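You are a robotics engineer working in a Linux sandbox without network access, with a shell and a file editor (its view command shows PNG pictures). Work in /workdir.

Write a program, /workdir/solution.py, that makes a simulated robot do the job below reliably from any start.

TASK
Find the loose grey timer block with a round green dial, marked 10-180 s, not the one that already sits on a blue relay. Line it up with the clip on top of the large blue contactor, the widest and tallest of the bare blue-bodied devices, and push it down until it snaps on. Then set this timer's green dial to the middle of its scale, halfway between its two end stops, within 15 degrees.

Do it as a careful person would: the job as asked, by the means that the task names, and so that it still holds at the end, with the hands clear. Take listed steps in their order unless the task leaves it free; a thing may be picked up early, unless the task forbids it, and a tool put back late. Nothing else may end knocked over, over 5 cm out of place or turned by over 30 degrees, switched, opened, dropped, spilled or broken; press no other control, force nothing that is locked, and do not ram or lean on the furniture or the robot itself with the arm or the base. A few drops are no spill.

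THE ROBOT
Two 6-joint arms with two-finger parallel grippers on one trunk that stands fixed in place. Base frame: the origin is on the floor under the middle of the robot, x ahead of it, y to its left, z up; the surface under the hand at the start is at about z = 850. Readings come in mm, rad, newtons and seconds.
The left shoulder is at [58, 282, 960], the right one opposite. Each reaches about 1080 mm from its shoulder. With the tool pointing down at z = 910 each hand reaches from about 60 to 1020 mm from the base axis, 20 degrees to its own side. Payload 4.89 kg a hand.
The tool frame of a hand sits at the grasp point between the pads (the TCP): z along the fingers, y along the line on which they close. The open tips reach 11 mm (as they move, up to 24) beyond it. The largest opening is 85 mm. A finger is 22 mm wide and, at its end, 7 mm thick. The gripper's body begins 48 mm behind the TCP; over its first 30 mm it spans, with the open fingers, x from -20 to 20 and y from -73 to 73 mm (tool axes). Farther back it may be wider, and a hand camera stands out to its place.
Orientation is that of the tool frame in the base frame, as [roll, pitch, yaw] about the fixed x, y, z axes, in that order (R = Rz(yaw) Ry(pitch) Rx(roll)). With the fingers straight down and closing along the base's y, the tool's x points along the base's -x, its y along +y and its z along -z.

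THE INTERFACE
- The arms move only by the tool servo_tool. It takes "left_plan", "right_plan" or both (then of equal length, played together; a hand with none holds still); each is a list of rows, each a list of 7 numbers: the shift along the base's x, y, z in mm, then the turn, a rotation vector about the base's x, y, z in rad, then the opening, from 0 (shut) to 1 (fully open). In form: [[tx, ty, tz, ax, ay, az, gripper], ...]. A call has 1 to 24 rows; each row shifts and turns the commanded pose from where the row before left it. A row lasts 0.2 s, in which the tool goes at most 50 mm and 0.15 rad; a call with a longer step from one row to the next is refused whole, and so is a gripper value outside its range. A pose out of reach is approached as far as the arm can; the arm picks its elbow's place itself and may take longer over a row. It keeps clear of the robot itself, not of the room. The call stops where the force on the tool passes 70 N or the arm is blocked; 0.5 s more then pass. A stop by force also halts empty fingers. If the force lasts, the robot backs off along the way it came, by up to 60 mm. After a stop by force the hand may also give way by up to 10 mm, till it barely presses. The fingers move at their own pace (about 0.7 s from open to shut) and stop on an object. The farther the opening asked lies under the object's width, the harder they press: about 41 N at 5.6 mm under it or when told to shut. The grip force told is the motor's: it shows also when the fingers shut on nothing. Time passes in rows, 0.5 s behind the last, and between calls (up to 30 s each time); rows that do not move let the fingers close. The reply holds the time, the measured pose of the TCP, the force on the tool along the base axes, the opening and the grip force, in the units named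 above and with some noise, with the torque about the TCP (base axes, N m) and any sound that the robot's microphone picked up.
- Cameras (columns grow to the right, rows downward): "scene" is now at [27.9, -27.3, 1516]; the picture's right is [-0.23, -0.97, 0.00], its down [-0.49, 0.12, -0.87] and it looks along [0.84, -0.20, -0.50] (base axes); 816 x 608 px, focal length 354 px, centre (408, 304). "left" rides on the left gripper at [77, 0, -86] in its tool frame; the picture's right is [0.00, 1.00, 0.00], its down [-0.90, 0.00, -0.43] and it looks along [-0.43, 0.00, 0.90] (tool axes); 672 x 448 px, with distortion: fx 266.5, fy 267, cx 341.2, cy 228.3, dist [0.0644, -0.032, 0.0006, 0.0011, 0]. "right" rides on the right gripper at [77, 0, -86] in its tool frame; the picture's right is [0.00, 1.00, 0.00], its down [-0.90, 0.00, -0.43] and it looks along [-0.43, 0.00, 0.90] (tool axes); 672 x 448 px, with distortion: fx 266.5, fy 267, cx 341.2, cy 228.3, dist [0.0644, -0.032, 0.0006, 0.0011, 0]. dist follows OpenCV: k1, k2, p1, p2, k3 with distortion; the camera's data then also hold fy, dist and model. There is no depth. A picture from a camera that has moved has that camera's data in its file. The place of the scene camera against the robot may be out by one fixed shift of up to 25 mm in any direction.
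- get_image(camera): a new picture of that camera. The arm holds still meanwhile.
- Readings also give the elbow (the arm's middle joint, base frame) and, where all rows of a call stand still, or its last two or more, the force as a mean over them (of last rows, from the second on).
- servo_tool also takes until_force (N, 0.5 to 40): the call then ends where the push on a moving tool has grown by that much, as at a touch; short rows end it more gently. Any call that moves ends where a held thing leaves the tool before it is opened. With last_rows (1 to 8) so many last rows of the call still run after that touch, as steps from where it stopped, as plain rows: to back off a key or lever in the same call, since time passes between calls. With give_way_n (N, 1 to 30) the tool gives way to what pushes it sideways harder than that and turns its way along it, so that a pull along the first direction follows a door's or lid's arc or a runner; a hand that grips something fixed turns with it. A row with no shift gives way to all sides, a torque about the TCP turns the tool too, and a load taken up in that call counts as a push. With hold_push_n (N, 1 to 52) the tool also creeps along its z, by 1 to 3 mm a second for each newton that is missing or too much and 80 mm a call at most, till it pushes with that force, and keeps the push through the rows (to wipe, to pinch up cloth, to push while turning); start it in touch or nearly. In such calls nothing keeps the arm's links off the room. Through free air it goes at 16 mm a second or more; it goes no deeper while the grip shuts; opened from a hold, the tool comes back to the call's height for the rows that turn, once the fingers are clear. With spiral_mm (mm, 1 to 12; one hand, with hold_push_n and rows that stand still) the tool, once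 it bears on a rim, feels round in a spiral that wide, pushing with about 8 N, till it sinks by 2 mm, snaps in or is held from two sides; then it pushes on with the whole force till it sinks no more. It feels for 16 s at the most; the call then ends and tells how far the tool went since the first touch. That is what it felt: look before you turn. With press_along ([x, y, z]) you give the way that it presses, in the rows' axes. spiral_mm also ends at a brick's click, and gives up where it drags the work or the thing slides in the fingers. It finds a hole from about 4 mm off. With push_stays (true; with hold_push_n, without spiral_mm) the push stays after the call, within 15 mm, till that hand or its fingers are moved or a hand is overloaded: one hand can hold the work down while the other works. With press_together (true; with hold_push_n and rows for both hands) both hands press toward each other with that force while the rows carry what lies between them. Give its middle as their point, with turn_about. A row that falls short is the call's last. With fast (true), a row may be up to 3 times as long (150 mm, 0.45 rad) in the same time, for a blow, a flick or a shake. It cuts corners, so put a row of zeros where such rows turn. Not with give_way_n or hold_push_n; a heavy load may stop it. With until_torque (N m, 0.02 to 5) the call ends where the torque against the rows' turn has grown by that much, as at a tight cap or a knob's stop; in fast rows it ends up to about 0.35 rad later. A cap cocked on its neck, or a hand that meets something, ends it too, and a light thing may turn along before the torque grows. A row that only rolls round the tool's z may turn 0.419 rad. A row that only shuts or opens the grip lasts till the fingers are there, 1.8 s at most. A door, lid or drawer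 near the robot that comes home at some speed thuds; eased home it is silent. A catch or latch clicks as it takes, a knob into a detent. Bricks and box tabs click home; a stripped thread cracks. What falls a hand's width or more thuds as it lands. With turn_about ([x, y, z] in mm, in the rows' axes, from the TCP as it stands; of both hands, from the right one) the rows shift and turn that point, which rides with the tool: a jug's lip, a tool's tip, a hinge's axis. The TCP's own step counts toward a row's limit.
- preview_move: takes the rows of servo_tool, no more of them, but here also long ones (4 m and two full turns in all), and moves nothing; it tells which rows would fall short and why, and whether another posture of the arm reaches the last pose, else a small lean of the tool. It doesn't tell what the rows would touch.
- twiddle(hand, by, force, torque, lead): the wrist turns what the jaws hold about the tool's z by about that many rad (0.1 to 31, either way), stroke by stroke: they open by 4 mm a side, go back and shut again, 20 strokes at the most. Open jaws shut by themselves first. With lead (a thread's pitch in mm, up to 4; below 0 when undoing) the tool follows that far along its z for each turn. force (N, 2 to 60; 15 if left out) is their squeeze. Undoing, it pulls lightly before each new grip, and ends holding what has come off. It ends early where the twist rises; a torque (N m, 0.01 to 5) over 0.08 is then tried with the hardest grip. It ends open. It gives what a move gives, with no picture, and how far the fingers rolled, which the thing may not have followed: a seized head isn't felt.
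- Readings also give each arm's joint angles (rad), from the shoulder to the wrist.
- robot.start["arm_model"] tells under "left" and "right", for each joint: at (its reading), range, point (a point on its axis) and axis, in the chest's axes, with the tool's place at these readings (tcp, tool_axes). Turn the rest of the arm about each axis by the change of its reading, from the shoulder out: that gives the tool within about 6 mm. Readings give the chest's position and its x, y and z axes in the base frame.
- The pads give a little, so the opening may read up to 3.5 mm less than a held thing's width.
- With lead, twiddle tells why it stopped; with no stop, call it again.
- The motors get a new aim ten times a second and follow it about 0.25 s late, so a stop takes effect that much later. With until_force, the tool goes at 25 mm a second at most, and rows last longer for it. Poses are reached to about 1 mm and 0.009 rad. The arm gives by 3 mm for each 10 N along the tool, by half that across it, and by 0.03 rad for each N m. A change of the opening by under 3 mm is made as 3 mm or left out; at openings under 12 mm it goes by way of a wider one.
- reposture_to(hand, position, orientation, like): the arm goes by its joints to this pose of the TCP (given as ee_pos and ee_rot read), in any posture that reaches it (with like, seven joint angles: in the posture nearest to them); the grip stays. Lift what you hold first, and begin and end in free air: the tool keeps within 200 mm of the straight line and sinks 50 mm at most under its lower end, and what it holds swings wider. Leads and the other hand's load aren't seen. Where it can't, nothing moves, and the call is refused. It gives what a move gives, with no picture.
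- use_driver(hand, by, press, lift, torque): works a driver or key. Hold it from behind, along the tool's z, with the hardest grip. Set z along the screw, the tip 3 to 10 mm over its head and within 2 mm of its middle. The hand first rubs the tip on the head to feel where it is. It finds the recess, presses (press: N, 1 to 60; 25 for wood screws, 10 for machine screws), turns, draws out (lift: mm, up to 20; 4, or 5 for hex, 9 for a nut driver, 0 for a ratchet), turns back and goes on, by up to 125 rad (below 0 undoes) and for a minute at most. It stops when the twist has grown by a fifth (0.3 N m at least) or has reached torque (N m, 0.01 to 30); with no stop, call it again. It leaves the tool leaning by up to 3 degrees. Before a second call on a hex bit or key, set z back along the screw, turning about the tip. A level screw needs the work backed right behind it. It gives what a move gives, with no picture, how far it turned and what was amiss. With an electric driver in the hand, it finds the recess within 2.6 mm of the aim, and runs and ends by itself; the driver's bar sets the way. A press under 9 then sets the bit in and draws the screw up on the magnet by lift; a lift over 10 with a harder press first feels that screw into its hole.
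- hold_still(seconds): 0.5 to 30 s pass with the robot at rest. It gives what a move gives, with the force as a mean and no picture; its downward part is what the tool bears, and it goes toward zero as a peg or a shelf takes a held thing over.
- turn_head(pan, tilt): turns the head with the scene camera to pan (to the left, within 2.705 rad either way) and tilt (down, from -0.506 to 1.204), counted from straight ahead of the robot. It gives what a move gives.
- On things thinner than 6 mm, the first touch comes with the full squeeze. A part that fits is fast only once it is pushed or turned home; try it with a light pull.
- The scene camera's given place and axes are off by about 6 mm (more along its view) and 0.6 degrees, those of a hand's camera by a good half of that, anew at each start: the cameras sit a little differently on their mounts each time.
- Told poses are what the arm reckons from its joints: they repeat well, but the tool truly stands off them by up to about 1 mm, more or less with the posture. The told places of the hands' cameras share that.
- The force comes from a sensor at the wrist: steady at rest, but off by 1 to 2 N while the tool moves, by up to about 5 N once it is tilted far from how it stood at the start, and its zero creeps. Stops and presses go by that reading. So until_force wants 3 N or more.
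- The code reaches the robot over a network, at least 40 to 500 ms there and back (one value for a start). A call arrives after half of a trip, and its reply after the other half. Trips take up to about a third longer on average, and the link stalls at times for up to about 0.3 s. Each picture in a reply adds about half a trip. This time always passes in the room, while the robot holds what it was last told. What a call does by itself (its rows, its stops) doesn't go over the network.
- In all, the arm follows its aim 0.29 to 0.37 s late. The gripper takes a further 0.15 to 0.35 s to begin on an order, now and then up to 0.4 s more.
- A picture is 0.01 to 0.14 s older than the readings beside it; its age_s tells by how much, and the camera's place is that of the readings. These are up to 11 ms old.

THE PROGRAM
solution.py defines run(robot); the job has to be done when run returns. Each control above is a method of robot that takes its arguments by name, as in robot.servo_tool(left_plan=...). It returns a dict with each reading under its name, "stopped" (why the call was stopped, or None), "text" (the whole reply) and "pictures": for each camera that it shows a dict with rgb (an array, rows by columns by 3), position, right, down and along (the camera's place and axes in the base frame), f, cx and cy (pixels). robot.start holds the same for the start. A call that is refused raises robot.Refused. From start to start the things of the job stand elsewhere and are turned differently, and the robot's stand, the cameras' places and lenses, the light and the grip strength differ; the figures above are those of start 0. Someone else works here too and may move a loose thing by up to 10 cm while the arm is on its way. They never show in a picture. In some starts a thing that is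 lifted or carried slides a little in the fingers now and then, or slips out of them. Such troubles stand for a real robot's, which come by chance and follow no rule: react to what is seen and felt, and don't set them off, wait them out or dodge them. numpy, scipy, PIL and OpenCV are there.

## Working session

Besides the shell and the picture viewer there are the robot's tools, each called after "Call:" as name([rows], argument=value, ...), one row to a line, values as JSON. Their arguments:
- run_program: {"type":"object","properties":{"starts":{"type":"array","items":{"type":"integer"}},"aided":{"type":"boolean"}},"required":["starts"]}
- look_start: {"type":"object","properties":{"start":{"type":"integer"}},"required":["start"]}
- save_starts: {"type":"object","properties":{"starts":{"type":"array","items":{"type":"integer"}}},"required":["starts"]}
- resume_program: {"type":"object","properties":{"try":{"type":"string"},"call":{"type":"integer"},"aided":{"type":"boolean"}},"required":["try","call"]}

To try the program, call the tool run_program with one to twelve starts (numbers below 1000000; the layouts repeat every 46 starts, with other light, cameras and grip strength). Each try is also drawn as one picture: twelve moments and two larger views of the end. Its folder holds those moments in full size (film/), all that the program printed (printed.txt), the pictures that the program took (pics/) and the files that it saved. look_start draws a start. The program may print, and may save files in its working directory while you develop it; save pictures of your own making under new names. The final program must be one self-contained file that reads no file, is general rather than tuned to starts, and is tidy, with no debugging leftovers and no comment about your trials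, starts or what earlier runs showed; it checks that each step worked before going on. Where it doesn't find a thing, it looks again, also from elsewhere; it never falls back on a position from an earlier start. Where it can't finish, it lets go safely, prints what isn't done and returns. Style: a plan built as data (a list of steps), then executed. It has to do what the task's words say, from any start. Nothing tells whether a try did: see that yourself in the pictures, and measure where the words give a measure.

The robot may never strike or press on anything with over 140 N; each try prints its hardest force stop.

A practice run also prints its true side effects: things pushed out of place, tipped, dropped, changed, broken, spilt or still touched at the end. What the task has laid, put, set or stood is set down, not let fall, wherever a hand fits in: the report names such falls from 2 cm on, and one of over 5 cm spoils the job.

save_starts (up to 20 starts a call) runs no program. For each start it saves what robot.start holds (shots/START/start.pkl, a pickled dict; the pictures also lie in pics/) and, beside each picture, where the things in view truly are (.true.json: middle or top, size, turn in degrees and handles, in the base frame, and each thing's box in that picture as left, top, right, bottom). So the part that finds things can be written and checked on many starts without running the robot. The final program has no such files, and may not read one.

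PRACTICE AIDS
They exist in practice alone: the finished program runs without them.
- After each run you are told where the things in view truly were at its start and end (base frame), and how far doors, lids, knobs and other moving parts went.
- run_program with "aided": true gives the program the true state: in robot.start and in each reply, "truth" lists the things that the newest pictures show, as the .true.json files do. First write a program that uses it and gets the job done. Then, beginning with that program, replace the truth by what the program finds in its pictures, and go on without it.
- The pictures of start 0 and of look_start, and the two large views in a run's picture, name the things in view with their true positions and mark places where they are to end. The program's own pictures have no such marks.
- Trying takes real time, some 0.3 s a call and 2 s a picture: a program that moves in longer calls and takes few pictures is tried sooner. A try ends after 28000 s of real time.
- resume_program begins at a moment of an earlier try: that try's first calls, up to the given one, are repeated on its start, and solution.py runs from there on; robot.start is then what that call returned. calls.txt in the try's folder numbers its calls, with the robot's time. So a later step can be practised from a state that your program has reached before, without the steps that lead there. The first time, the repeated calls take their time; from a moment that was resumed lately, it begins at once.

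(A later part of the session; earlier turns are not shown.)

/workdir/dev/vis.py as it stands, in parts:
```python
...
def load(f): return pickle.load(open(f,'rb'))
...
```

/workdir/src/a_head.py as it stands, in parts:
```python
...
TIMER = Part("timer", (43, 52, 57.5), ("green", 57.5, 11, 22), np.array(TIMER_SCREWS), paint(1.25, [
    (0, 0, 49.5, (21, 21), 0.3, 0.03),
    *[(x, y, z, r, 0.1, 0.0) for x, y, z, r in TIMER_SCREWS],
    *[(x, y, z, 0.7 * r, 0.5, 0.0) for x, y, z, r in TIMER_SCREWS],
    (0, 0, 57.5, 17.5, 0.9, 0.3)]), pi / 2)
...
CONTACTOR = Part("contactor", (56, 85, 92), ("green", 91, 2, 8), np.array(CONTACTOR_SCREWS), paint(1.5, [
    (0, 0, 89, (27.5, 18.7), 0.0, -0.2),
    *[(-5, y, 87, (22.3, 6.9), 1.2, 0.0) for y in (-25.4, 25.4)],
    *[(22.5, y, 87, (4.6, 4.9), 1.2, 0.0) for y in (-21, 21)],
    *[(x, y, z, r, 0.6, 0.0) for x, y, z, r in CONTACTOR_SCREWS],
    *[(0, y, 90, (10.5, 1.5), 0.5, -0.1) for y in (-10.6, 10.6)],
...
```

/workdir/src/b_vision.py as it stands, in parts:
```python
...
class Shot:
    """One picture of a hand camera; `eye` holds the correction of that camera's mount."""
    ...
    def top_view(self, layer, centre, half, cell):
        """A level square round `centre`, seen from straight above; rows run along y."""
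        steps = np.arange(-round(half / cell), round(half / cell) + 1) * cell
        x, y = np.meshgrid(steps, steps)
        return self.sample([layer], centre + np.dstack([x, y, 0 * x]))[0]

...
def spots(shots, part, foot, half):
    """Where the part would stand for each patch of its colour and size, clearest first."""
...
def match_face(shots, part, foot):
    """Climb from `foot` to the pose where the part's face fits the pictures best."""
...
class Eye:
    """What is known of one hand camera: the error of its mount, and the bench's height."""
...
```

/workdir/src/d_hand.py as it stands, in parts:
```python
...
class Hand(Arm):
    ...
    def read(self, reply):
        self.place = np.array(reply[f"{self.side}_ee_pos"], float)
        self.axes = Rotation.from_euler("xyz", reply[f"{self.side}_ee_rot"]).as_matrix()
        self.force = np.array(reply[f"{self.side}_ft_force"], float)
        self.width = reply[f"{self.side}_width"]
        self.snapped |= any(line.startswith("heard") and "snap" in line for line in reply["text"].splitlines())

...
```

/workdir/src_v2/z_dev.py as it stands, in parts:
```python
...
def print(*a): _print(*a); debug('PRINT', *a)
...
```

```bash
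cd /workdir && cat src/c_plan.py
```

```text
# ------------------------------------------------------------ reach and room

SHOULDER_X, SHOULDER_Y, SHOULDER_Z = 60, 420, 960
UPPER_ARM, FOREARM, SIDESTEP, WRIST, HAND = 425, 392, 134, 100, 242     # link lengths
WRIST_RADIUS = 60
SELF_GAP = 88       # nearer to the forearm's axis than this, the open hand may make the wrist flip over
ROLL_LIMIT = 3.02
CAMERA = np.array([77.0, 0.0, -86.0])
SEAT = 90           # height of the clipped-on timer's underside over the bench
HOVER = 28          # the carried timer passes this far over the seat
NUDGE = 46, radians(25)     # the contactor is shifted and turned by no more than this

# The bench, counted from the place where the timer is first seen: a free lane runs along
# x; devices and bins stand on both sides of it, and tall test gear at the back right.
LANE, VERGE, EDGE = 105, 135, -125
FREE_SPOTS = list(product((0, -45), (0, -30, 30)))
CLUTTER = 90
GEAR_X, GEAR_Y, GEAR = 80, -250, 185


class Arm:
    """Which poses one arm can take."""

    def __init__(self, side):
        self.side, self.sign = side, 1 if side == "right" else -1
        self.shoulder = np.array([SHOULDER_X, -self.sign * SHOULDER_Y, SHOULDER_Z])
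        self.home = None            # where the timer was first seen
        self.bumps = []             # places where the wrist has been blocked
        self.berth = 4              # the fingers pass the contactor by this much

    def posture(self, pose):
        """Reach to spare, angle of the last joint, and the places of the forearm's end
        and of the wrist's two corners."""
        s = self.sign
        (xx, yx, zx), (xy, yy, zy), (xz, _, zz) = tool_axes(pose)
        wrist = pose[:3] - HAND * np.array([zx, zy, zz])
        wx, wy, _ = wrist - self.shoulder
        plane = math.atan2(wy, wx) - s * math.asin(min(1, SIDESTEP / math.hypot(wx, wy)))
        c, n = cos(plane), sin(plane)
        link = np.array([-zz * c, -zz * n, zx * c + zy * n]) / math.hypot(zz, zx * c + zy * n)
        roll = math.atan2(link @ (yx, yy, 0), -link @ (xx, xy, xz))
        plain = plane + pi - pose[3]
        bend = wrist - WRIST * link
        end = bend + (s * SIDESTEP * n, -s * SIDESTEP * c, 0)
        return UPPER_ARM + FOREARM - math.dist(end, self.shoulder), plain + wrap(roll - plain), (end, bend, wrist)

    def wound(self, pose):
        """The same pose, its heading counted so that the last joint is within a half turn."""
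        return pose + [0, 0, 0, 2 * pi * round(self.posture(pose)[1] / (2 * pi)), 0]

    def over_clutter(self, joint):
        if self.home is None:
            return True
        x, y, z = joint - self.home
        if x > GEAR_X - WRIST_RADIUS and y < GEAR_Y + WRIST_RADIUS:
            return z > GEAR + WRIST_RADIUS
        return z > WRIST_RADIUS + (12 if x < EDGE - WRIST_RADIUS else CLUTTER - 5)

    def self_gap(self, pose, end):
        """The least distance from the open hand to the axis of the forearm that ends at `end`."""
        span = math.dist(end, self.shoulder)
        back = (self.shoulder - end) / span
        rise = UP - back[2] * back
        along = min(1, (FOREARM ** 2 + span ** 2 - UPPER_ARM ** 2) / (2 * FOREARM * span))
        axis = along * back + math.sqrt((1 - along ** 2) / (rise @ rise)) * rise
        points = hand_points(pose, 85) - end
        return np.linalg.norm(points - np.outer((points @ axis).clip(0), axis), axis=1).min()

    def reachable(self, pose, spare=8):
        margin, roll, joints = self.posture(pose)
        return (margin > spare and abs(roll) < ROLL_LIMIT and all(map(self.over_clutter, joints))
                and all(math.dist(joints[0], bump) > 40 for bump in self.bumps)
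                and self.self_gap(pose, joints[0]) > SELF_GAP - 8 + min(spare, 8))

    def direct(self, start, goal):
        """Whether the hand can go straight from one pose to the other."""
        return all(self.reachable(start + t * (goal - start), 4) for t in np.linspace(0, 1, 20)[1:])

    def has_room(self, pose, opening, contactor, lane=LANE):
        """Whether a hand that reaches down into the lane keeps off everything."""
        points = hand_points(pose, opening)
        _, y, z = (points - self.home).T
        return gap(points, CONTACTOR, contactor) > self.berth and (z[abs(y) > lane] > CLUTTER).all()


@lru_cache
def hand_shape(opening):
    """Points on the skin of fingers, gripper and camera, in the tool's frame."""
    pad, knuckle = opening / 2, 52 + opening / 4
    slabs = [(22, 11, pad, pad + 8), (2, 11, pad, pad + 11), (-20, 14, pad, pad + 18), (-34, 17, pad, pad + 27),
             (-48, 20, 0, knuckle), (-63, 20, 40, knuckle), (-78, 20, 0, knuckle), (-78, 38, 0, 30), (-130, 42, 0, 35)]
    points = [(sx * x, sy * y, z) for z, x, *span in slabs for y in np.linspace(*span, 3)
              for sx, sy in product((-1, 0, 1), (-1, 1))]
    return np.array(points + [CAMERA + corner for corner in product((-24, 24), repeat=3)])


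def hand_points(pose, opening):
    return hand_shape(opening) @ tool_axes(pose).T + pose[:3]


def gap(points, part, pose):
    """The least distance from the points to the part's box."""
    local = (points - pose[:3]) @ spin(UP, pose[3]) - part.size[2] / 2 * UP
    return np.linalg.norm((abs(local) - np.array(part.size) / 2).clip(0), axis=1).min()


# --------------------------------------------------------------------- plans

# A move takes the timer onto the "seat", or gives the "timer" or the "contactor" a turn on the bench.
Move = namedtuple("Move", "cost kind arm take leave")
QUARTERS = pi / 2 * np.arange(4)


def on_ends(pose, heading):
    """Whether jaws at this heading close along the part's y, its longer way."""
    return abs(cos(heading - pose[3])) > 0.7


def width_across(timer, heading):
    return 50 if on_ends(timer, heading) else 43


def corner(tilt):
    """How far ahead of the TCP, and how far below it, the fingertips' lowest corner lies."""
    return 22.5 * sin(tilt) - 11 * cos(tilt), 22.5 * cos(tilt) + 11 * sin(tilt)


def grasp_pose(timer, heading, tilt):
    """The hand's pose on the timer.  On the ribbed ends it stays above the release catch."""
    tips, short = (27.5, 6) if on_ends(timer, heading) else (8, 6)
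    return pose_of(timer[:3] + (tips + corner(tilt)[1]) * UP - short * sin(tilt) * level(heading), heading, tilt)


def look_pose(seated):
    """Where the camera sees the contactor's top past the held timer."""
    ahead = CAMERA[0] * cos(seated[4]) + CAMERA[2] * sin(seated[4])
    return moved(seated, HOVER * UP - (62 + 0.75 * max(0, 25 - ahead)) * level(seated[3]))


def can_seat(arm, seated, spare=8):
    return all(arm.reachable(pose, spare) for pose in (seated, moved(seated, HOVER * UP), look_pose(seated)))


def can_take(arm, grasp, timer, contactor):
    return (arm.reachable(grasp) and arm.reachable(moved(grasp, (SEAT + HOVER) * UP))
            and arm.has_room(grasp, width_across(timer, grasp[3]) + 12, contactor))


def placings(arms, contactor, spare=8):
    """Hand poses that seat the timer, each with what speaks against it."""
    found = []
    for arm, quarter, tilt in product(arms, QUARTERS, np.radians([15, 25, 35, 45, 50, 55, 58])):
        seated = arm.wound(grasp_pose(moved(contactor, SEAT * UP), contactor[3] + quarter, tilt))
        if can_seat(arm, seated, spare):
            margin, roll, _ = arm.posture(seated)
            cost = (0.9 * on_ends(contactor, seated[3]) + 0.2 * (arm.side == "left") + (tilt - 0.5) ** 2
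                    + max(0, 30 - margin) / 40 + 4 * max(0, abs(roll) - 2.95))
            found.append((arm, quarter, seated, cost))
    return found


def carries(timer, contactor, ways):
    """The moves that take the timer, as it stands, straight onto the contactor."""
    for (arm, quarter, seated, cost), half in product(ways, (0, pi)):
        take = arm.wound(grasp_pose(timer, timer[3] + quarter + half, seated[4]))
        swing = abs(take[3] - seated[3])
        if (swing < radians(120) and can_take(arm, take, timer, contactor)
                and arm.direct(moved(take, (SEAT + HOVER) * UP), look_pose(seated))):
            spare = min(arm.posture(take)[0], 40)
            yield Move(cost + 0.2 * swing + (40 - spare) / 200, "seat", arm, take, seated)


def timer_turns(arms, timer, contactor, step):
    """For each turn of the timer on the bench, counted in steps up to a half turn,
    the cheapest series of grasps that gets there: (its cost, its first move)."""
    count = round(pi / step)
    moves = []
    for arm, tilt, quarter in product(arms, np.radians([15, 25, 35, 45]), QUARTERS[:2]):
        circle = []
        for k in range(2 * count):
            standing = timer + [0, 0, 0, k * step, 0]
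            pose = arm.wound(grasp_pose(standing, standing[3] + quarter, tilt))
            circle.append((can_take(arm, pose, standing, contactor), k % count, pose))
        circle.sort(key=lambda entry: entry[2][3])
        cost = 1 + 0.2 * (quarter == 0) + 0.5 * (arm.side == "left") + 0.2 * tilt
        for free, arc in groupby(circle, key=lambda entry: entry[0]):
            for (_, start, take), (_, end, leave) in permutations(arc if free else [], 2):
                swing = abs(leave[3] - take[3])
                moves.append((start, end, Move(cost + 0.05 * swing, "timer", arm, take, leave)))
    routes = {0: (0, None)}
    for _, (start, end, move) in product(range(3), moves):
        if start in routes and routes[start][0] + move.cost < routes.get(end, (np.inf,))[0]:
            routes[end] = (routes[start][0] + move.cost, routes[start][1] or move)
    return routes


def timer_move(arms, timer, contactor):
    """The first move of the cheapest series that seats the timer, with the whole cost."""
    step = radians(5)
    ways = placings(arms, contactor)
    routes = timer_turns(arms, timer, contactor, step) if ways else {}
    best = None
    for k, (cost, first) in sorted(routes.items(), key=lambda route: route[1][0]):
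        if best and cost >= best.cost:
            break
        for carry in carries(timer + [0, 0, 0, k * step, 0], contactor, ways):
            if not best or cost + carry.cost < best.cost:
                best = (first or carry)._replace(cost=cost + carry.cost)
    return best


def top_grasps(arms, contactor):
    """The ways to hold the contactor by its top with the fingertips, the best first."""
    grasps = []
    for arm, quarter, askew, tilt, short in product(arms, QUARTERS, np.radians(range(-25, 26, 5)),
                                                    np.radians([35, 45, 52, 58, 65]), (5, 12, 19, 26)):
        ahead, below = corner(tilt)
        square = contactor[3] + quarter
        half_length, half_width = (27, 32) if on_ends(contactor, square) else (32, 27)
        if short + half_width * math.tan(abs(askew)) > half_length:
            continue
        place = contactor[:3] + (79 + below) * UP - short * level(square) - ahead * level(square + askew)
        take = arm.wound(pose_of(place, square + askew, tilt))
        if arm.reachable(take, 4) and arm.reachable(moved(take, 25 * UP), 4):
            cost = (3 * abs(askew) + 0.3 * on_ends(contactor, square) + 0.2 * (arm.side == "left")
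                    + 0.3 * tilt + short / 50)
            grasps.append(Move(cost, "contactor", arm, take, None))
    return sorted(grasps, key=lambda move: move.cost)


def nudges(arms, timer, contactor, nudged):
    """Small slides of the contactor after which the timer can be seated, the least first."""
    grasps = top_grasps(arms, contactor)
    corners = placed(np.array(list(product((-1, 0, 1), (-1, 0, 1), [1]))) * TIMER.size / 2, timer)
    aside = abs(contactor[1] - arms[0].home[1])
    pulls = [(0, 0), *product((25, 36, 45), pi + np.array([0, -0.5, 0.5, -1, 1]))]
    for turn, (pull, way) in sorted(product(np.radians([0, -10, 10, -17, 17, -24, 24]), pulls),
                                    key=lambda nudge: abs(nudge[0]) + nudge[1][0] / 60):
        change = pose_of(pull * level(way), turn)
        goal, total = contactor + change, nudged + change
        in_lane = not pull or abs(goal[1] - arms[0].home[1]) < max(LANE - 45, aside - 10)
        if (np.hypot(*total[:2]) > NUDGE[0] or abs(total[3]) > NUDGE[1] or not in_lane
                or gap(corners, CONTACTOR, goal) < 8 or not placings(arms, goal, 12)):
            continue
        for grasp in grasps:
            leave = shifted(grasp.take, contactor, goal)
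            if grasp.arm.direct(grasp.take, leave):
                then = timer_move(arms, timer, goal)
                if then:
                    yield grasp._replace(cost=grasp.cost + then.cost + 2 * abs(turn) + pull / 30, leave=leave)
                break


def next_move(arms, timer, contactor, nudged):
    """What to do next.  The contactor is touched only if the timer cannot be seated on it
    as it stands; `nudged` is how far it has been shifted and turned already."""
    return timer_move(arms, timer, contactor) or min(
        islice(nudges(arms, timer, contactor, nudged), 6), key=lambda move: move.cost, default=None)


def fallen_grasps(arms, look, fallen, contactor, quarters, along):
    """The ways to take a fallen timer, `along` so far toward its dial, the best first."""
    grasps = []
    for arm, quarter, tilt in product(arms, quarters, np.radians(range(-25, 50, 10))):
        place = fallen[:3] + (4 + corner(abs(tilt))[1]) * UP + (look is LYING) * along * level(fallen[3])
        take = arm.wound(pose_of(place, fallen[3] + quarter, tilt))
        if arm.reachable(take) and arm.has_room(take, 72, contactor, VERGE):
            cost = (0.3 * (arm.side == "left") + 0.2 * abs(tilt) + (look is LYING) * abs(sin(quarter))
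                    + (not arm.has_room(take, 72, contactor)))
            grasps.append(Move(cost, "timer", arm, take, None))
    return sorted(grasps, key=lambda move: move.cost)


def lift_for(move, contactor):
    """The least height at which a fallen timer can be carried through this move, or None."""
    _, _, arm, take, leave = move
    apart = [gap(pose[None, :3], CONTACTOR, contactor) for pose in (take, leave)]
    if apart[1] > 45 and arm.reachable(leave) and arm.has_room(leave, 72, contactor):
        for lift in (25, 50, 75, 110):
            if all(arm.reachable(pose, 4) and arm.has_room(pose, 60, contactor, VERGE)
                   and gap(pose[None, :3], CONTACTOR, contactor) > min(45, apart[0] - 1)
                   for pose in np.linspace(moved(take, lift * UP), moved(leave, lift * UP), 16)):
                return lift
    return None


def tipping(arms, look, fallen, contactor):
    """The move that tips a fallen timer back by a quarter turn; a lying one is taken with its dial ahead."""
    moves = []
    for grasp in fallen_grasps(arms, look, fallen, contactor, [0] if look is LYING else QUARTERS, 27):
        for (x, y), heading, lean in product(FREE_SPOTS, np.radians(range(-180, 180, 15)), np.radians([50, 58, 66])):
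            tip = lean - grasp.take[4]
            if tip > radians(60):
                cost = grasp.cost + abs(radians(78) - tip) + 0.3 * abs(heading) + 0.5 * lean + math.hypot(x, y) / 300
                moves.append(grasp._replace(cost=cost, leave=pose_of(grasp.arm.home + [x, y, 42], heading, lean)))
    moves = (move._replace(leave=move.arm.wound(move.leave)) for move in sorted(moves, key=lambda move: move.cost))
    return next((move for move in moves if lift_for(move, contactor)), None)


def layings(arms, look, fallen, contactor):
    """The moves that lay a fallen timer where it can be tipped."""
    grasps = fallen_grasps(arms, look, fallen, contactor, QUARTERS, 14)
    for yaw, (x, y) in product(np.radians([-25, -60, 25, 60, -100, 100, 180]), FREE_SPOTS):
        goal = pose_of([*(arms[0].home + [x, y, 0] - 14 * level(yaw))[:2], fallen[2]], yaw)
        moves = (grasp._replace(leave=grasp.arm.wound(shifted(grasp.take, fallen, goal))) for grasp in grasps)
        move = next((move for move in moves if lift_for(move, contactor)), None)
        if move and all(tipping(arms, look, goal + [dx, 0, 0, 0, 0], contactor) for dx in (-6, 6)):
            yield move


def view_pose(target, heading, tilt, distance, off_axis):
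    """The pose whose camera has `target` at this distance, `off_axis` from the tool's z."""
    pose = pose_of([0, 0, 0], heading, tilt)
    ray = np.array([-sin(off_axis), 0, cos(off_axis)])
    return moved(pose, target - tool_axes(pose) @ (CAMERA + distance * ray))


def best_view(arm, target, roll, tilt, distance, slant, standing):
    """The free and reachable view of `target` that comes nearest to the wished one.
    `slant` is the line of sight's angle from the plumb; `standing` lists (part, pose)."""
    views = []
    for heading, lean, off_axis, farther in product(np.radians(range(-180, 180, 10)), np.radians(range(15, 60, 10)),
                                                    np.radians([5, 15, 25, 35]), (0, 25, 50)):
        pose = arm.wound(view_pose(target, heading, lean, distance + farther, off_axis))
        if arm.reachable(pose, 12):
            views.append((abs(arm.posture(pose)[1] - roll) + abs(lean - tilt)
                          + 3 * abs(lean - off_axis - slant) + farther / 80, pose))
    for _, pose in sorted(views, key=lambda view: view[0]):
        points = hand_points(pose, 85)
        if points[:, 2].min() > BENCH + CLUTTER - 15 and all(gap(points, *thing) > 15 for thing in standing):
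            return pose
    return None


def dial_pose(dial, heading, tilt):
    """The hand's pose with the fingertips' corners beside the dial, just over the timer's top."""
    ahead, below = corner(tilt)
    return pose_of(dial + (below + 2.7) * UP - ahead * level(heading), heading, tilt)


def dial_stroke(arm, dial, turn, near):
    """Tilt and the two headings of a stroke that gives as much of `turn` as the arm can,
    beginning if possible near the heading `near`."""
    strokes = []
    for tilt in np.radians([15, 25, 35, 45, 55, 62]):
        circle = sorted((arm.wound(dial_pose(dial, heading, tilt)) for heading in np.radians(range(0, 360, 2))),
                        key=lambda pose: pose[3] * np.sign(turn))
        for free, arc in groupby(circle, key=lambda pose: arm.reachable(pose, 12)
                                 and arm.reachable(moved(pose, 20 * UP), 12)):
            headings = np.array([pose[3] for pose in arc])
            for start in headings if free else []:
                swing = min(abs(turn), abs(headings[-1] - start))
                cost = -3 * swing + tilt + 0.2 * abs(start - near)
                strokes.append((cost, tilt, start, start + math.copysign(swing, turn)))
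    return min(strokes)[1:] if strokes else None
```

```bash
cd /workdir && cat src/d_hand.py src/z_dev.py build.sh; cat dev/sum.py; cat dev/sv.py; ls runs | tail -30; ls runs/021_start33; cat runs/021_start33/printed.txt | head -30
```

```text
# -------------------------------------------------------------------- motion

class Setback(Exception):
    """A step did not work out; the plan says where to go on from."""


class Hand(Arm):
    """One arm with its gripper and camera.  `aim` is the pose it was last told."""

    TRAVEL = BENCH + 195        # the TCP's height between jobs: over all that stands on the bench

    def __init__(self, robot, side):
        super().__init__(side)
        self.robot = robot
        self.eye = Eye()
        self.opening = 85
        self.snapped = False
        self.aim = pose_of([0, 0, 0], pi)
        self.read(robot.start)
        self.resync()

    def read(self, reply):
        self.place = np.array(reply[f"{self.side}_ee_pos"], float)
        self.axes = Rotation.from_euler("xyz", reply[f"{self.side}_ee_rot"]).as_matrix()
        self.force = np.array(reply[f"{self.side}_ft_force"], float)
        self.width = reply[f"{self.side}_width"]
        self.snapped |= any(line.startswith("heard") and "snap" in line for line in reply["text"].splitlines())

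    def pose(self):
        """The measured pose."""
        heading = self.aim[3] + wrap(math.atan2(self.axes[0, 1], -self.axes[1, 1]) - self.aim[3])
        return pose_of(self.place, heading, math.atan2(self.axes[:, 2] @ level(heading), -self.axes[2, 2]))

    def resync(self):
        self.aim, self.aim_axes = self.pose(), self.axes

    def follow(self, poses, **options):
        """Go through the poses, a row each.  Gives the reason if the robot stopped on the way."""
        for first in range(0, len(poses), 24):
            rows = []
            for pose in poses[first:first + 24]:
                turn = Rotation.from_matrix(tool_axes(pose) @ self.aim_axes.T).as_rotvec()
                turn /= max(1, np.linalg.norm(turn) / 0.145)
                rows.append([float(value) for value in (*(pose - self.aim)[:3], *turn, self.opening / 85)])
                self.aim, self.aim_axes = pose.copy(), spin(turn) @ self.aim_axes
            reply = self.robot.servo_tool(**{f"{self.side}_plan": rows}, **options)
            self.read(reply)
            if reply["stopped"]:
                self.resync()
                if "blocked" in reply["stopped"]:
                    self.bumps.append(self.posture(self.aim)[2][0])
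                return reply["stopped"]
        return None

    def line(self, goal, step, turn=0.13):
        way = goal - self.aim
        count = math.ceil(max(1, np.linalg.norm(way[:3]) / step, math.hypot(*way[3:]) / turn))
        return [self.aim + way * (i + 1) / count for i in range(count)]

    def arc(self, centre, angle):
        return [swung(self.aim, centre, part) for part in np.linspace(0, angle, 2 + int(abs(angle) / 0.1))[1:]]

    def trace(self, poses):
        stopped = self.follow(poses)
        if stopped:
            raise Setback(stopped)

    def move(self, goal, step=40, turn=0.13):
        self.trace(self.line(goal, step, turn))

    def feel(self, goal, step=3, force=4):
        """Move until something is touched.  True if so."""
        return bool(self.follow(self.line(goal, step), until_force=force))

    def reach_down(self, goal):
        """Lower the open fingers; if they meet something, they keep a wider berth from then on."""
        if self.feel(goal, step=5, force=6):
            debug('met', self.place - goal[:3], self.force)
            self.berth += 3
            raise Setback("something is in the way of the fingers")

    def trim(self):
        """Take out what the measured place is short of the aim."""
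        goal, self.aim = self.aim, pose_of(self.place, *self.aim[3:])
        self.move(goal)

    def rest(self):
        """The force on the tool, as a mean at rest."""
        self.follow([self.aim] * 3)
        return self.force

    def jaws(self, opening):
        self.opening = opening
        self.follow([self.aim])

    def raised(self, pose):
        """The pose at travel height, drawn toward the shoulder as far as reach needs."""
        pose = moved(pose, max(0, self.TRAVEL - pose[2]) * UP)
        inward = (self.shoulder - pose[:3]) * [1, 1, 0]
        while self.posture(pose)[0] < 8 and np.linalg.norm(inward) > 0:
            pose = moved(pose, 4 * inward / np.linalg.norm(inward))
        return pose

    def upright_at(self, place, heading):
        """Fingers straight down, as near to this heading as keeps the wrist well off its limit."""
        pose = pose_of(place, heading)
        roll = self.posture(pose)[1]
        return pose_of(place, heading + roll - np.clip(roll, -2.4, 2.4))

    def fly(self, goal):
        """Go to a pose by way of travel height, unwinding the wrist near the body if need be."""
        goal = self.wound(goal)
        stations = [self.raised(self.aim), self.raised(goal), goal]
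        if not self.direct(*stations[:2]):
            hub = [680, -150 * self.sign, self.TRAVEL + 45]
            stations[1:1] = [self.upright_at(hub, pose[3]) for pose in (self.aim, goal)]
        for station in stations:
            if abs(station - self.aim).max() > 0.01:
                self.move(station)

    def park(self):
        place = [470, -400 * self.sign, BENCH + 300]
        if np.linalg.norm(self.aim[:3] - place) > 5:
            self.move(self.raised(self.aim))
            self.move(self.upright_at(place, self.aim[3]))

    def look(self):
        return Shot(self.robot.get_image(camera=self.side)["pictures"][self.side], self.eye)




# ---------------- DEV ONLY
import pickle, time
np.set_printoptions(precision=1, suppress=True, linewidth=200)
_log = None; _R = None
def debug(*a):
    _log.write(f"[{_R.t:.0f}s c{_R.n}] " + ' '.join(f'{x:.2f}' if isinstance(x, float) else str(x) for x in a) + '\n'); _log.flush()
class _Spy:
    def __init__(s, robot): s.r = robot; s.start = robot.start; s.Refused = robot.Refused; s.t = 0; s.n = 0; s.truth = {}; s.last = robot.start; s.said = ''
    def servo_tool(s, **k):
        r = s.r.servo_tool(**k); s.t = r['t']; s.n += 1; s.last = r
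        if r['stopped'] and 'as was asked' not in r['stopped']: debug('STOP', r['stopped'][:90], np.array(r[_J.hand.side+'_ee_pos']))
        for l in r['text'].split('\n'):
            if l.startswith('heard'): debug(l)
        return r
    def get_image(s, camera):
        r = s.r.get_image(camera=camera); s.n += 1
        T = {}
        for t in r.get('truth') or []: T.setdefault(t['name'], t)
        s.truth.update(T)
        pickle.dump({'pic': r['pictures'][camera], 'truth': r.get('truth'), 'last': {k: v for k, v in s.last.items() if k not in ('pictures', 'truth')}, 'fix': _J.hand.eye.fix, 'bench': _J.hand.eye.bench}, open(f'p{s.n:03d}.pkl', 'wb'))
        o = ''
        for n in ('pneumatic timer', 'large contactor'):
            if n in T: o += f" {n[:5]} {T[n]['centre']} y{T[n]['yaw']} t{T[n]['tilt']}"
        for n in ('10-180 s delay dial', 'timer release catch'):
            if n in T: o += f" {n[-5:]} {T[n]['now']}"
        if o and o != s.said: debug('  truth' + o.replace('.0', '')); s.said = o
        return r
_J = None
def _wrapm(name, after):
    f = getattr(Job, name)
    def g(self, *a, **k):
        r = f(self, *a, **k); after(self, a, r); return r
    setattr(Job, name, g)
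_P = lambda p: f'{p[:3]} y{math.degrees(wrap(p[3])):.1f}'
_wrapm('update', lambda j, a, r: debug(' see', a[0].name, 'NONE' if r is None else _P(j.poses[a[0].name]) + f' off {r:.1f}'))
_wrapm('calibrate', lambda j, a, r: debug(' calib', j.hand.side, j.hand.eye.error, j.hand.eye.fix[:3], np.degrees(j.hand.eye.fix[3:]), j.hand.eye.bench))
_wrapm('take_timer', lambda j, a, r: debug(' took', j.hand.width, j.held[0]))
_wrapm('line_up', lambda j, a, r: debug(' held', j.held[0], math.degrees(wrap(j.held[1])), _P(j.held_pose()), 'tilt %.1f>%.1f' % (math.degrees(j.hand.pose()[4]), math.degrees(r[4]))))
_nm = next_move
def next_move(*a):
    m = _nm(*a); debug(' plan', m and f'{m.kind} {m.arm.side} tilt {math.degrees(m.take[4]):.0f} {math.degrees(m.take[3]):.0f}>{math.degrees(m.leave[3]):.0f}'); return m
_run = run; _init = Job.__init__; _print = print
def print(*a): _print(*a); debug('PRINT', *a)
def _i(self, robot):
    global _J; _J = self; _init(self, robot)
Job.__init__ = _i
def run(robot):
    global _log, _R
    _log = open('log.txt', 'w'); _R = _Spy(robot); _run(_R)
#!/bin/bash
cd /workdir; cat src/a_head.py src/b_vision.py src/c_plan.py src/d_hand.py src/e_job.py > solution.py
if [ "$1" = final ]; then sed -i '/^ *debug(/d' solution.py; else cat src/z_dev.py >> solution.py; fi
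python3 -m pyflakes solution.py 2>/dev/null; python3 -c "import ast;ast.parse(open('solution.py').read())"; wc -l solution.py
import sys,re,glob
for d in sorted(glob.glob(f'/workdir/runs/{sys.argv[1]}*')):
    print('==',d.split('/')[-1]); pat=sys.argv[2] if len(sys.argv)>2 else 'plan|PRINT|STOP|heard|push|held|calib|NONE'
    for l in open(d+'/log.txt'):
        if re.search(pat,l): print(re.sub(r' +',' ',l.rstrip())[:170])
import sys,glob,time,pickle,os
exec(open('/workdir/src/a_head.py').read()+open('/workdir/src/b_vision.py').read())
np.set_printoptions(precision=1,suppress=True,linewidth=160)
def go(fs):
    ds=[pickle.load(open(f,'rb')) for f in fs]; T={t['name']:t for d in ds for t in d['truth'] or []}; eye=Eye()
    ss=[Shot(d['pic'],eye) for d in ds]; o=fs[0][9:-4]
    mid=np.mean([d['last']['right_ee_pos'] for d in ds],axis=0)+[130,0,0]; mid[2]=850
    for part,n in((TIMER,'pneumatic timer'),(CONTACTOR,'large contactor')):
        foot=np.array(T[n]['centre']) if n in T else np.zeros(3)
        res=[match_face(ss,part,p) for p in green_spots(ss,part,mid,300)]
        good=[(i,r) for i,r in enumerate(res) if np.linalg.norm(r[1][:2]-foot[:2])<15]
        bad=sorted([(round(float(r[0]),2),round(r[1][2]-850)) for r in res if np.linalg.norm(r[1][:2]-foot[:2])>=15],reverse=True)[:3]
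        o+=f' | {part.name[0]} '+' '.join(f'#{i} {r[0]:.2f} z{r[1][2]-850:.0f}' for i,r in good)+f' bad {bad}'
    print(o)
if __name__=='__main__':
  for d in sys.argv[2:]:
    fs=sorted(glob.glob(d+'/p*.pkl'))
    for k in range(int(sys.argv[1])): go(fs[2*k:2*k+2])
014_start15
014_start45
015_start10
015_start20
015_start43
015_start44
015_start45
015_start5
016_start10
017_start10
018_start10
019_start15
019_start20
019_start44
020_start16
020_start19
020_start25
020_start3
020_start40
020_start43
020_start6
020_start7
021_start10
021_start18
021_start21
021_start28
021_start33
021_start45
021_start49
021_start6
calls.txt
film
film.png
log.txt
p004.pkl
p006.pkl
p008.pkl
p010.pkl
p012.pkl
p014.pkl
p016.pkl
p018.pkl
p023.pkl
p025.pkl
p027.pkl
p029.pkl
p031.pkl
p033.pkl
p035.pkl
p037.pkl
p042.pkl
p044.pkl
p046.pkl
p048.pkl
p050.pkl
p052.pkl
p054.pkl
p056.pkl
p061.pkl
p063.pkl
p065.pkl
p067.pkl
p069.pkl
p071.pkl
p073.pkl
p075.pkl
p080.pkl
p082.pkl
p084.pkl
p086.pkl
p088.pkl
p090.pkl
p092.pkl
p094.pkl
p099.pkl
p101.pkl
p103.pkl
p105.pkl
p107.pkl
p109.pkl
p111.pkl
p113.pkl
p118.pkl
p120.pkl
p122.pkl
p124.pkl
p126.pkl
p128.pkl
p130.pkl
p132.pkl
p137.pkl
p139.pkl
p141.pkl
p143.pkl
p145.pkl
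p147.pkl
p149.pkl
p151.pkl
p156.pkl
p158.pkl
p160.pkl
p162.pkl
p164.pkl
p166.pkl
p168.pkl
p170.pkl
pics
printed.txt
solution.py
Could not find the timer and the contactor: the timer or the contactor is not in sight.
Could not find the timer and the contactor: the timer or the contactor is not in sight.
Could not find the timer and the contactor: the timer or the contactor is not in sight.
Could not find the timer and the contactor: the timer or the contactor is not in sight.
Could not find the timer and the contactor: the timer or the contactor is not in sight.
Could not find the timer and the contactor: the timer or the contactor is not in sight.
Could not find the timer and the contactor: the timer or the contactor is not in sight.
Could not find the timer and the contactor: the timer or the contactor is not in sight.
Could not find the timer and the contactor: the timer or the contactor is not in sight.
Not done: find the timer and the contactor; stand the timer up if it has fallen; measure both from close by; bring them within one arm's reach; pick up the timer; snap it onto the contactor; set the dial to mid-scale; take the hands away.
```

```bash
cd /workdir && cat > dev/sv2.py <<'EOF'
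import sys,glob,time,pickle,os
debug=lambda *a:None
exec(open('/workdir/src/a_head.py').read()+open('/workdir/src/b_vision.py').read())
np.set_printoptions(precision=1,suppress=True,linewidth=160)
def go(fs):
    ds=[pickle.load(open(f,'rb')) for f in fs]; T={t['name']:t for d in ds for t in d['truth'] or []}; eye=Eye()
    ss=[Shot(d['pic'],eye) for d in ds]; o=fs[0][5:-4]
    mid=np.mean([d['last']['right_ee_pos'] for d in ds],axis=0)+[130,0,0]; mid[2]=850
    for part,n in((TIMER,'pneumatic timer'),(CONTACTOR,'large contactor')):
        foot=np.array(T[n]['centre']) if n in T else np.zeros(3)
        res=[match_face(ss,part,p) for p in spots(ss,part,mid,300)]
        good=[(i,r) for i,r in enumerate(res) if np.linalg.norm(r[1][:2]-foot[:2])<15]
        bad=sorted([(round(float(r[0]),2),round(r[1][2]-850)) for r in res if np.linalg.norm(r[1][:2]-foot[:2])>=15],reverse=True)[:3]
        o+=f' | {part.name[0]} '+' '.join(f'#{i} {r[0]:.2f} z{r[1][2]-850:.0f}' for i,r in good)+f' bad {bad}'
    print(o)
if __name__=='__main__':
  for d in sys.argv[2:]:
    fs=sorted(glob.glob(d+'/p*.pkl'))
    for k in range(int(sys.argv[1])): go(fs[2*k:2*k+2])
EOF
python3 dev/sv2.py 4 runs/021_start33; cat /tmp/v.py; python3 /tmp/v.py runs/021_start33 2 p004 p006 p008 p010
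```

```text
021_start33/p004 | t  bad [(0.41, 4), (0.4, 14), (0.37, 22)] | c #0 0.83 z-4 bad [(0.47, -60), (0.44, -62), (0.35, -42)]
021_start33/p008 | t  bad [(0.49, -40), (0.44, 0), (0.43, 3)] | c #0 0.83 z-7 bad [(0.46, -55), (0.44, -53), (0.27, -6)]
021_start33/p012 | t #9 0.29 z9 bad [(0.5, -40), (0.48, 2), (0.39, 29)] | c #1 0.83 z-5 bad [(0.51, -64), (0.31, -6), (0.31, -18)]
021_start33/p016 | t  bad [(0.45, 34), (0.44, 21), (0.43, 25)] | c #0 0.80 z-7 bad [(0.5, -51), (0.44, -67), (0.32, -51)]
import sys; sys.path.insert(0,'/workdir/dev')
from vis import *
d=sys.argv[1]; names=sys.argv[3:]
ims=[load(f'{d}/{n}.pkl')['pic']['rgb'][...,::-1].copy() for n in names]
cv2.imwrite('/tmp/o.png',grid(ims,int(sys.argv[2])))
```

View /tmp/o.png

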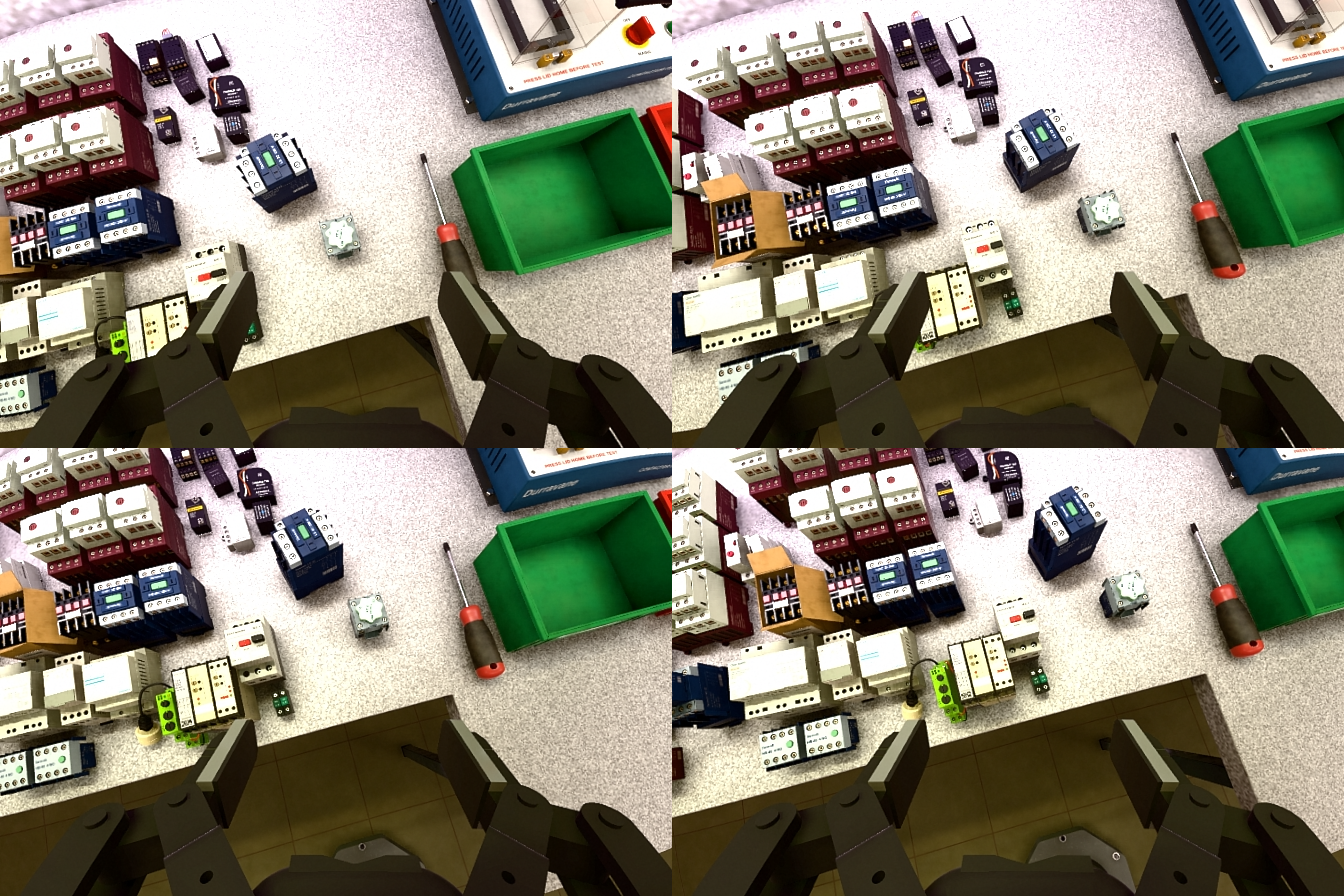

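```bash
cd /workdir && cat > /tmp/z.py <<'EOF'
import sys,glob,pickle
debug=lambda *a:None
exec(open('/workdir/src/a_head.py').read()+open('/workdir/src/b_vision.py').read())
ims=[]
for d in sorted(glob.glob('/workdir/runs/0[12]*')):
    fs=sorted(glob.glob(d+'/p*.pkl'))
    if not fs: continue
    D=pickle.load(open(fs[0],'rb'))
    if 'pic' not in D or not D.get('truth'): continue
    T={}
    for t in D['truth']: T.setdefault(t['name'],t)
    if 'pneumatic timer' not in T or T['pneumatic timer']['centre'][2]>880: continue
    st=d.split('start')[-1]
    if any(s==st for s,_ in ims): continue
    s=Shot(D['pic'],Eye()); c=np.array(T['pneumatic timer']['centre'],float); c[2]=907.5
    rgb=D['pic']['rgb']
    im=np.dstack([s.top_view(rgb[...,k].astype(np.float32),c,40,0.5) for k in (2,1,0)]).clip(0,255).astype(np.uint8)
    dial=im[60:100,60:100].reshape(-1,3); 
    cv2.putText(im,st,(2,14),0,0.5,(0,0,255),1)
    print(st,np.median(dial,axis=0)[::-1],np.median(rgb[:250].reshape(-1,3),axis=0))
    ims.append((st,im))
ims=[i for _,i in ims]
while len(ims)%7: ims.append(0*ims[0])
cv2.imwrite('/tmp/o.png',np.vstack([np.hstack(ims[i:i+7]) for i in range(0,len(ims),7)]))
EOF
python3 /tmp/z.py; ls shots | wc -l
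```

```text
2 [214. 233. 186.] [140. 128. 110.]
0 [200. 224. 182.] [151. 131. 126.]
10 [183. 214. 168.] [141. 127. 125.]
15 [217. 238. 183.] [152. 122. 100.]
45 [214. 240. 188.] [170. 147. 138.]
20 [209. 243. 207.] [141. 134. 128.]
43 [200. 230. 173.] [151. 123. 111.]
44 [202. 225. 177.] [134. 114.  99.]
5 [191. 212. 174.] [116. 105.  93.]
16 [224. 250. 200.] [164. 143. 124.]
19 [182. 201. 164.] [132. 105.  96.]
25 [197. 225. 177.] [117. 111.  98.]
3 [223. 254. 213.] [180. 168. 170.]
40 [208. 238. 184.] [164. 145. 142.]
6 [238. 254. 214.] [204. 177. 174.]
7 [223. 248. 212.] [149. 133. 125.]
18 [215. 249. 216.] [182. 172. 183.]
21 [217. 241. 196.] [167. 141. 140.]
28 [208. 228. 191.] [177. 155. 155.]
33 [254. 254. 254.] [197. 182. 176.]
49 [246. 253. 201.] [188. 160. 152.]
46
```

View /tmp/o.png

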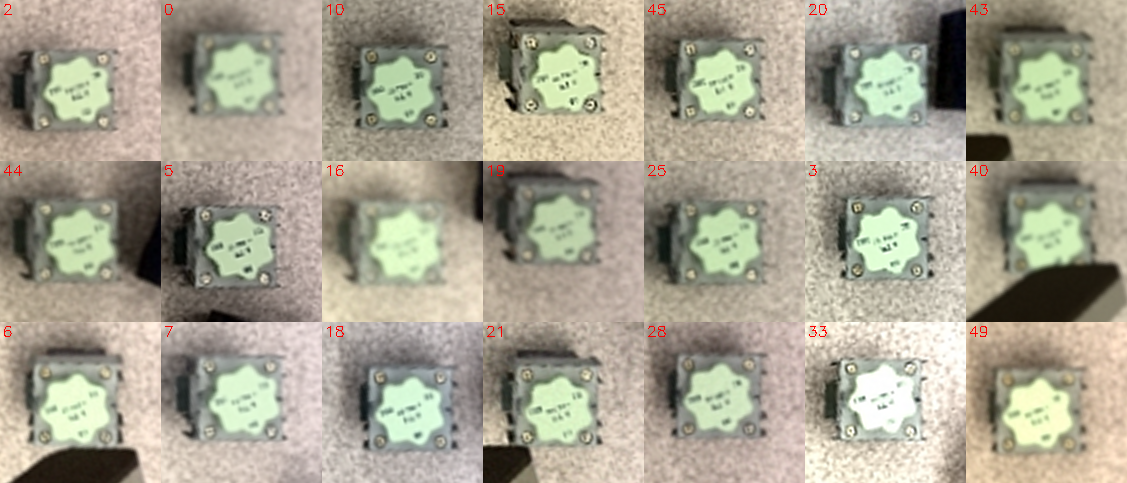

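```bash
cd /workdir && cat > /tmp/z.py <<'EOF'
import sys,glob,pickle
debug=lambda *a:None
exec(open('/workdir/src/a_head.py').read()+open('/workdir/src/b_vision.py').read())
import json
out=[]
for d in sorted(glob.glob('/workdir/shots/*'),key=lambda s:int(s.split('/')[-1])):
    S=pickle.load(open(d+'/start.pkl','rb'))
    for cam in('right','left'):
        rgb=S['pictures'][cam]['rgb']
        out.append((round(float((rgb[...,1]>=250).mean()),3),int(np.percentile(rgb[...,1],90)),d.split('/')[-1],cam))
print([o for o in sorted(out,reverse=True) if o[3]=='right'][:14])
print([o for o in sorted(out,reverse=True) if o[3]=='left'][:14])
print([o for o in sorted(out,key=lambda o:o[1]) if o[3]=='right'][:8])
EOF
python3 /tmp/z.py; ls shots/0 shots/0/pics
```

```text
[(0.049, 230, '33', 'right'), (0.01, 208, '37', 'right'), (0.009, 189, '14', 'right'), (0.008, 227, '39', 'right'), (0.008, 206, '18', 'right'), (0.008, 204, '40', 'right'), (0.007, 191, '12', 'right'), (0.005, 225, '16', 'right'), (0.005, 211, '6', 'right'), (0.005, 174, '10', 'right'), (0.004, 212, '21', 'right'), (0.004, 181, '24', 'right'), (0.003, 210, '9', 'right'), (0.003, 184, '34', 'right')]
[(0.014, 198, '12', 'left'), (0.008, 206, '38', 'left'), (0.008, 198, '28', 'left'), (0.007, 202, '26', 'left'), (0.006, 222, '20', 'left'), (0.006, 203, '44', 'left'), (0.006, 203, '2', 'left'), (0.003, 189, '31', 'left'), (0.002, 197, '36', 'left'), (0.002, 195, '22', 'left'), (0.002, 181, '25', 'left'), (0.001, 220, '16', 'left'), (0.001, 213, '9', 'left'), (0.001, 193, '1', 'left')]
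[(0.0, 153, '41', 'right'), (0.0, 155, '8', 'right'), (0.0, 157, '17', 'right'), (0.0, 161, '13', 'right'), (0.0, 161, '19', 'right'), (0.002, 162, '45', 'right'), (0.001, 166, '25', 'right'), (0.003, 167, '4', 'right')]
shots/0:
pics
start.pkl

shots/0/pics:
000_left.json
000_left.png
000_left.true.json
000_right.json
000_right.png
000_right.true.json
000_scene.json
000_scene.png
000_scene.true.json
```

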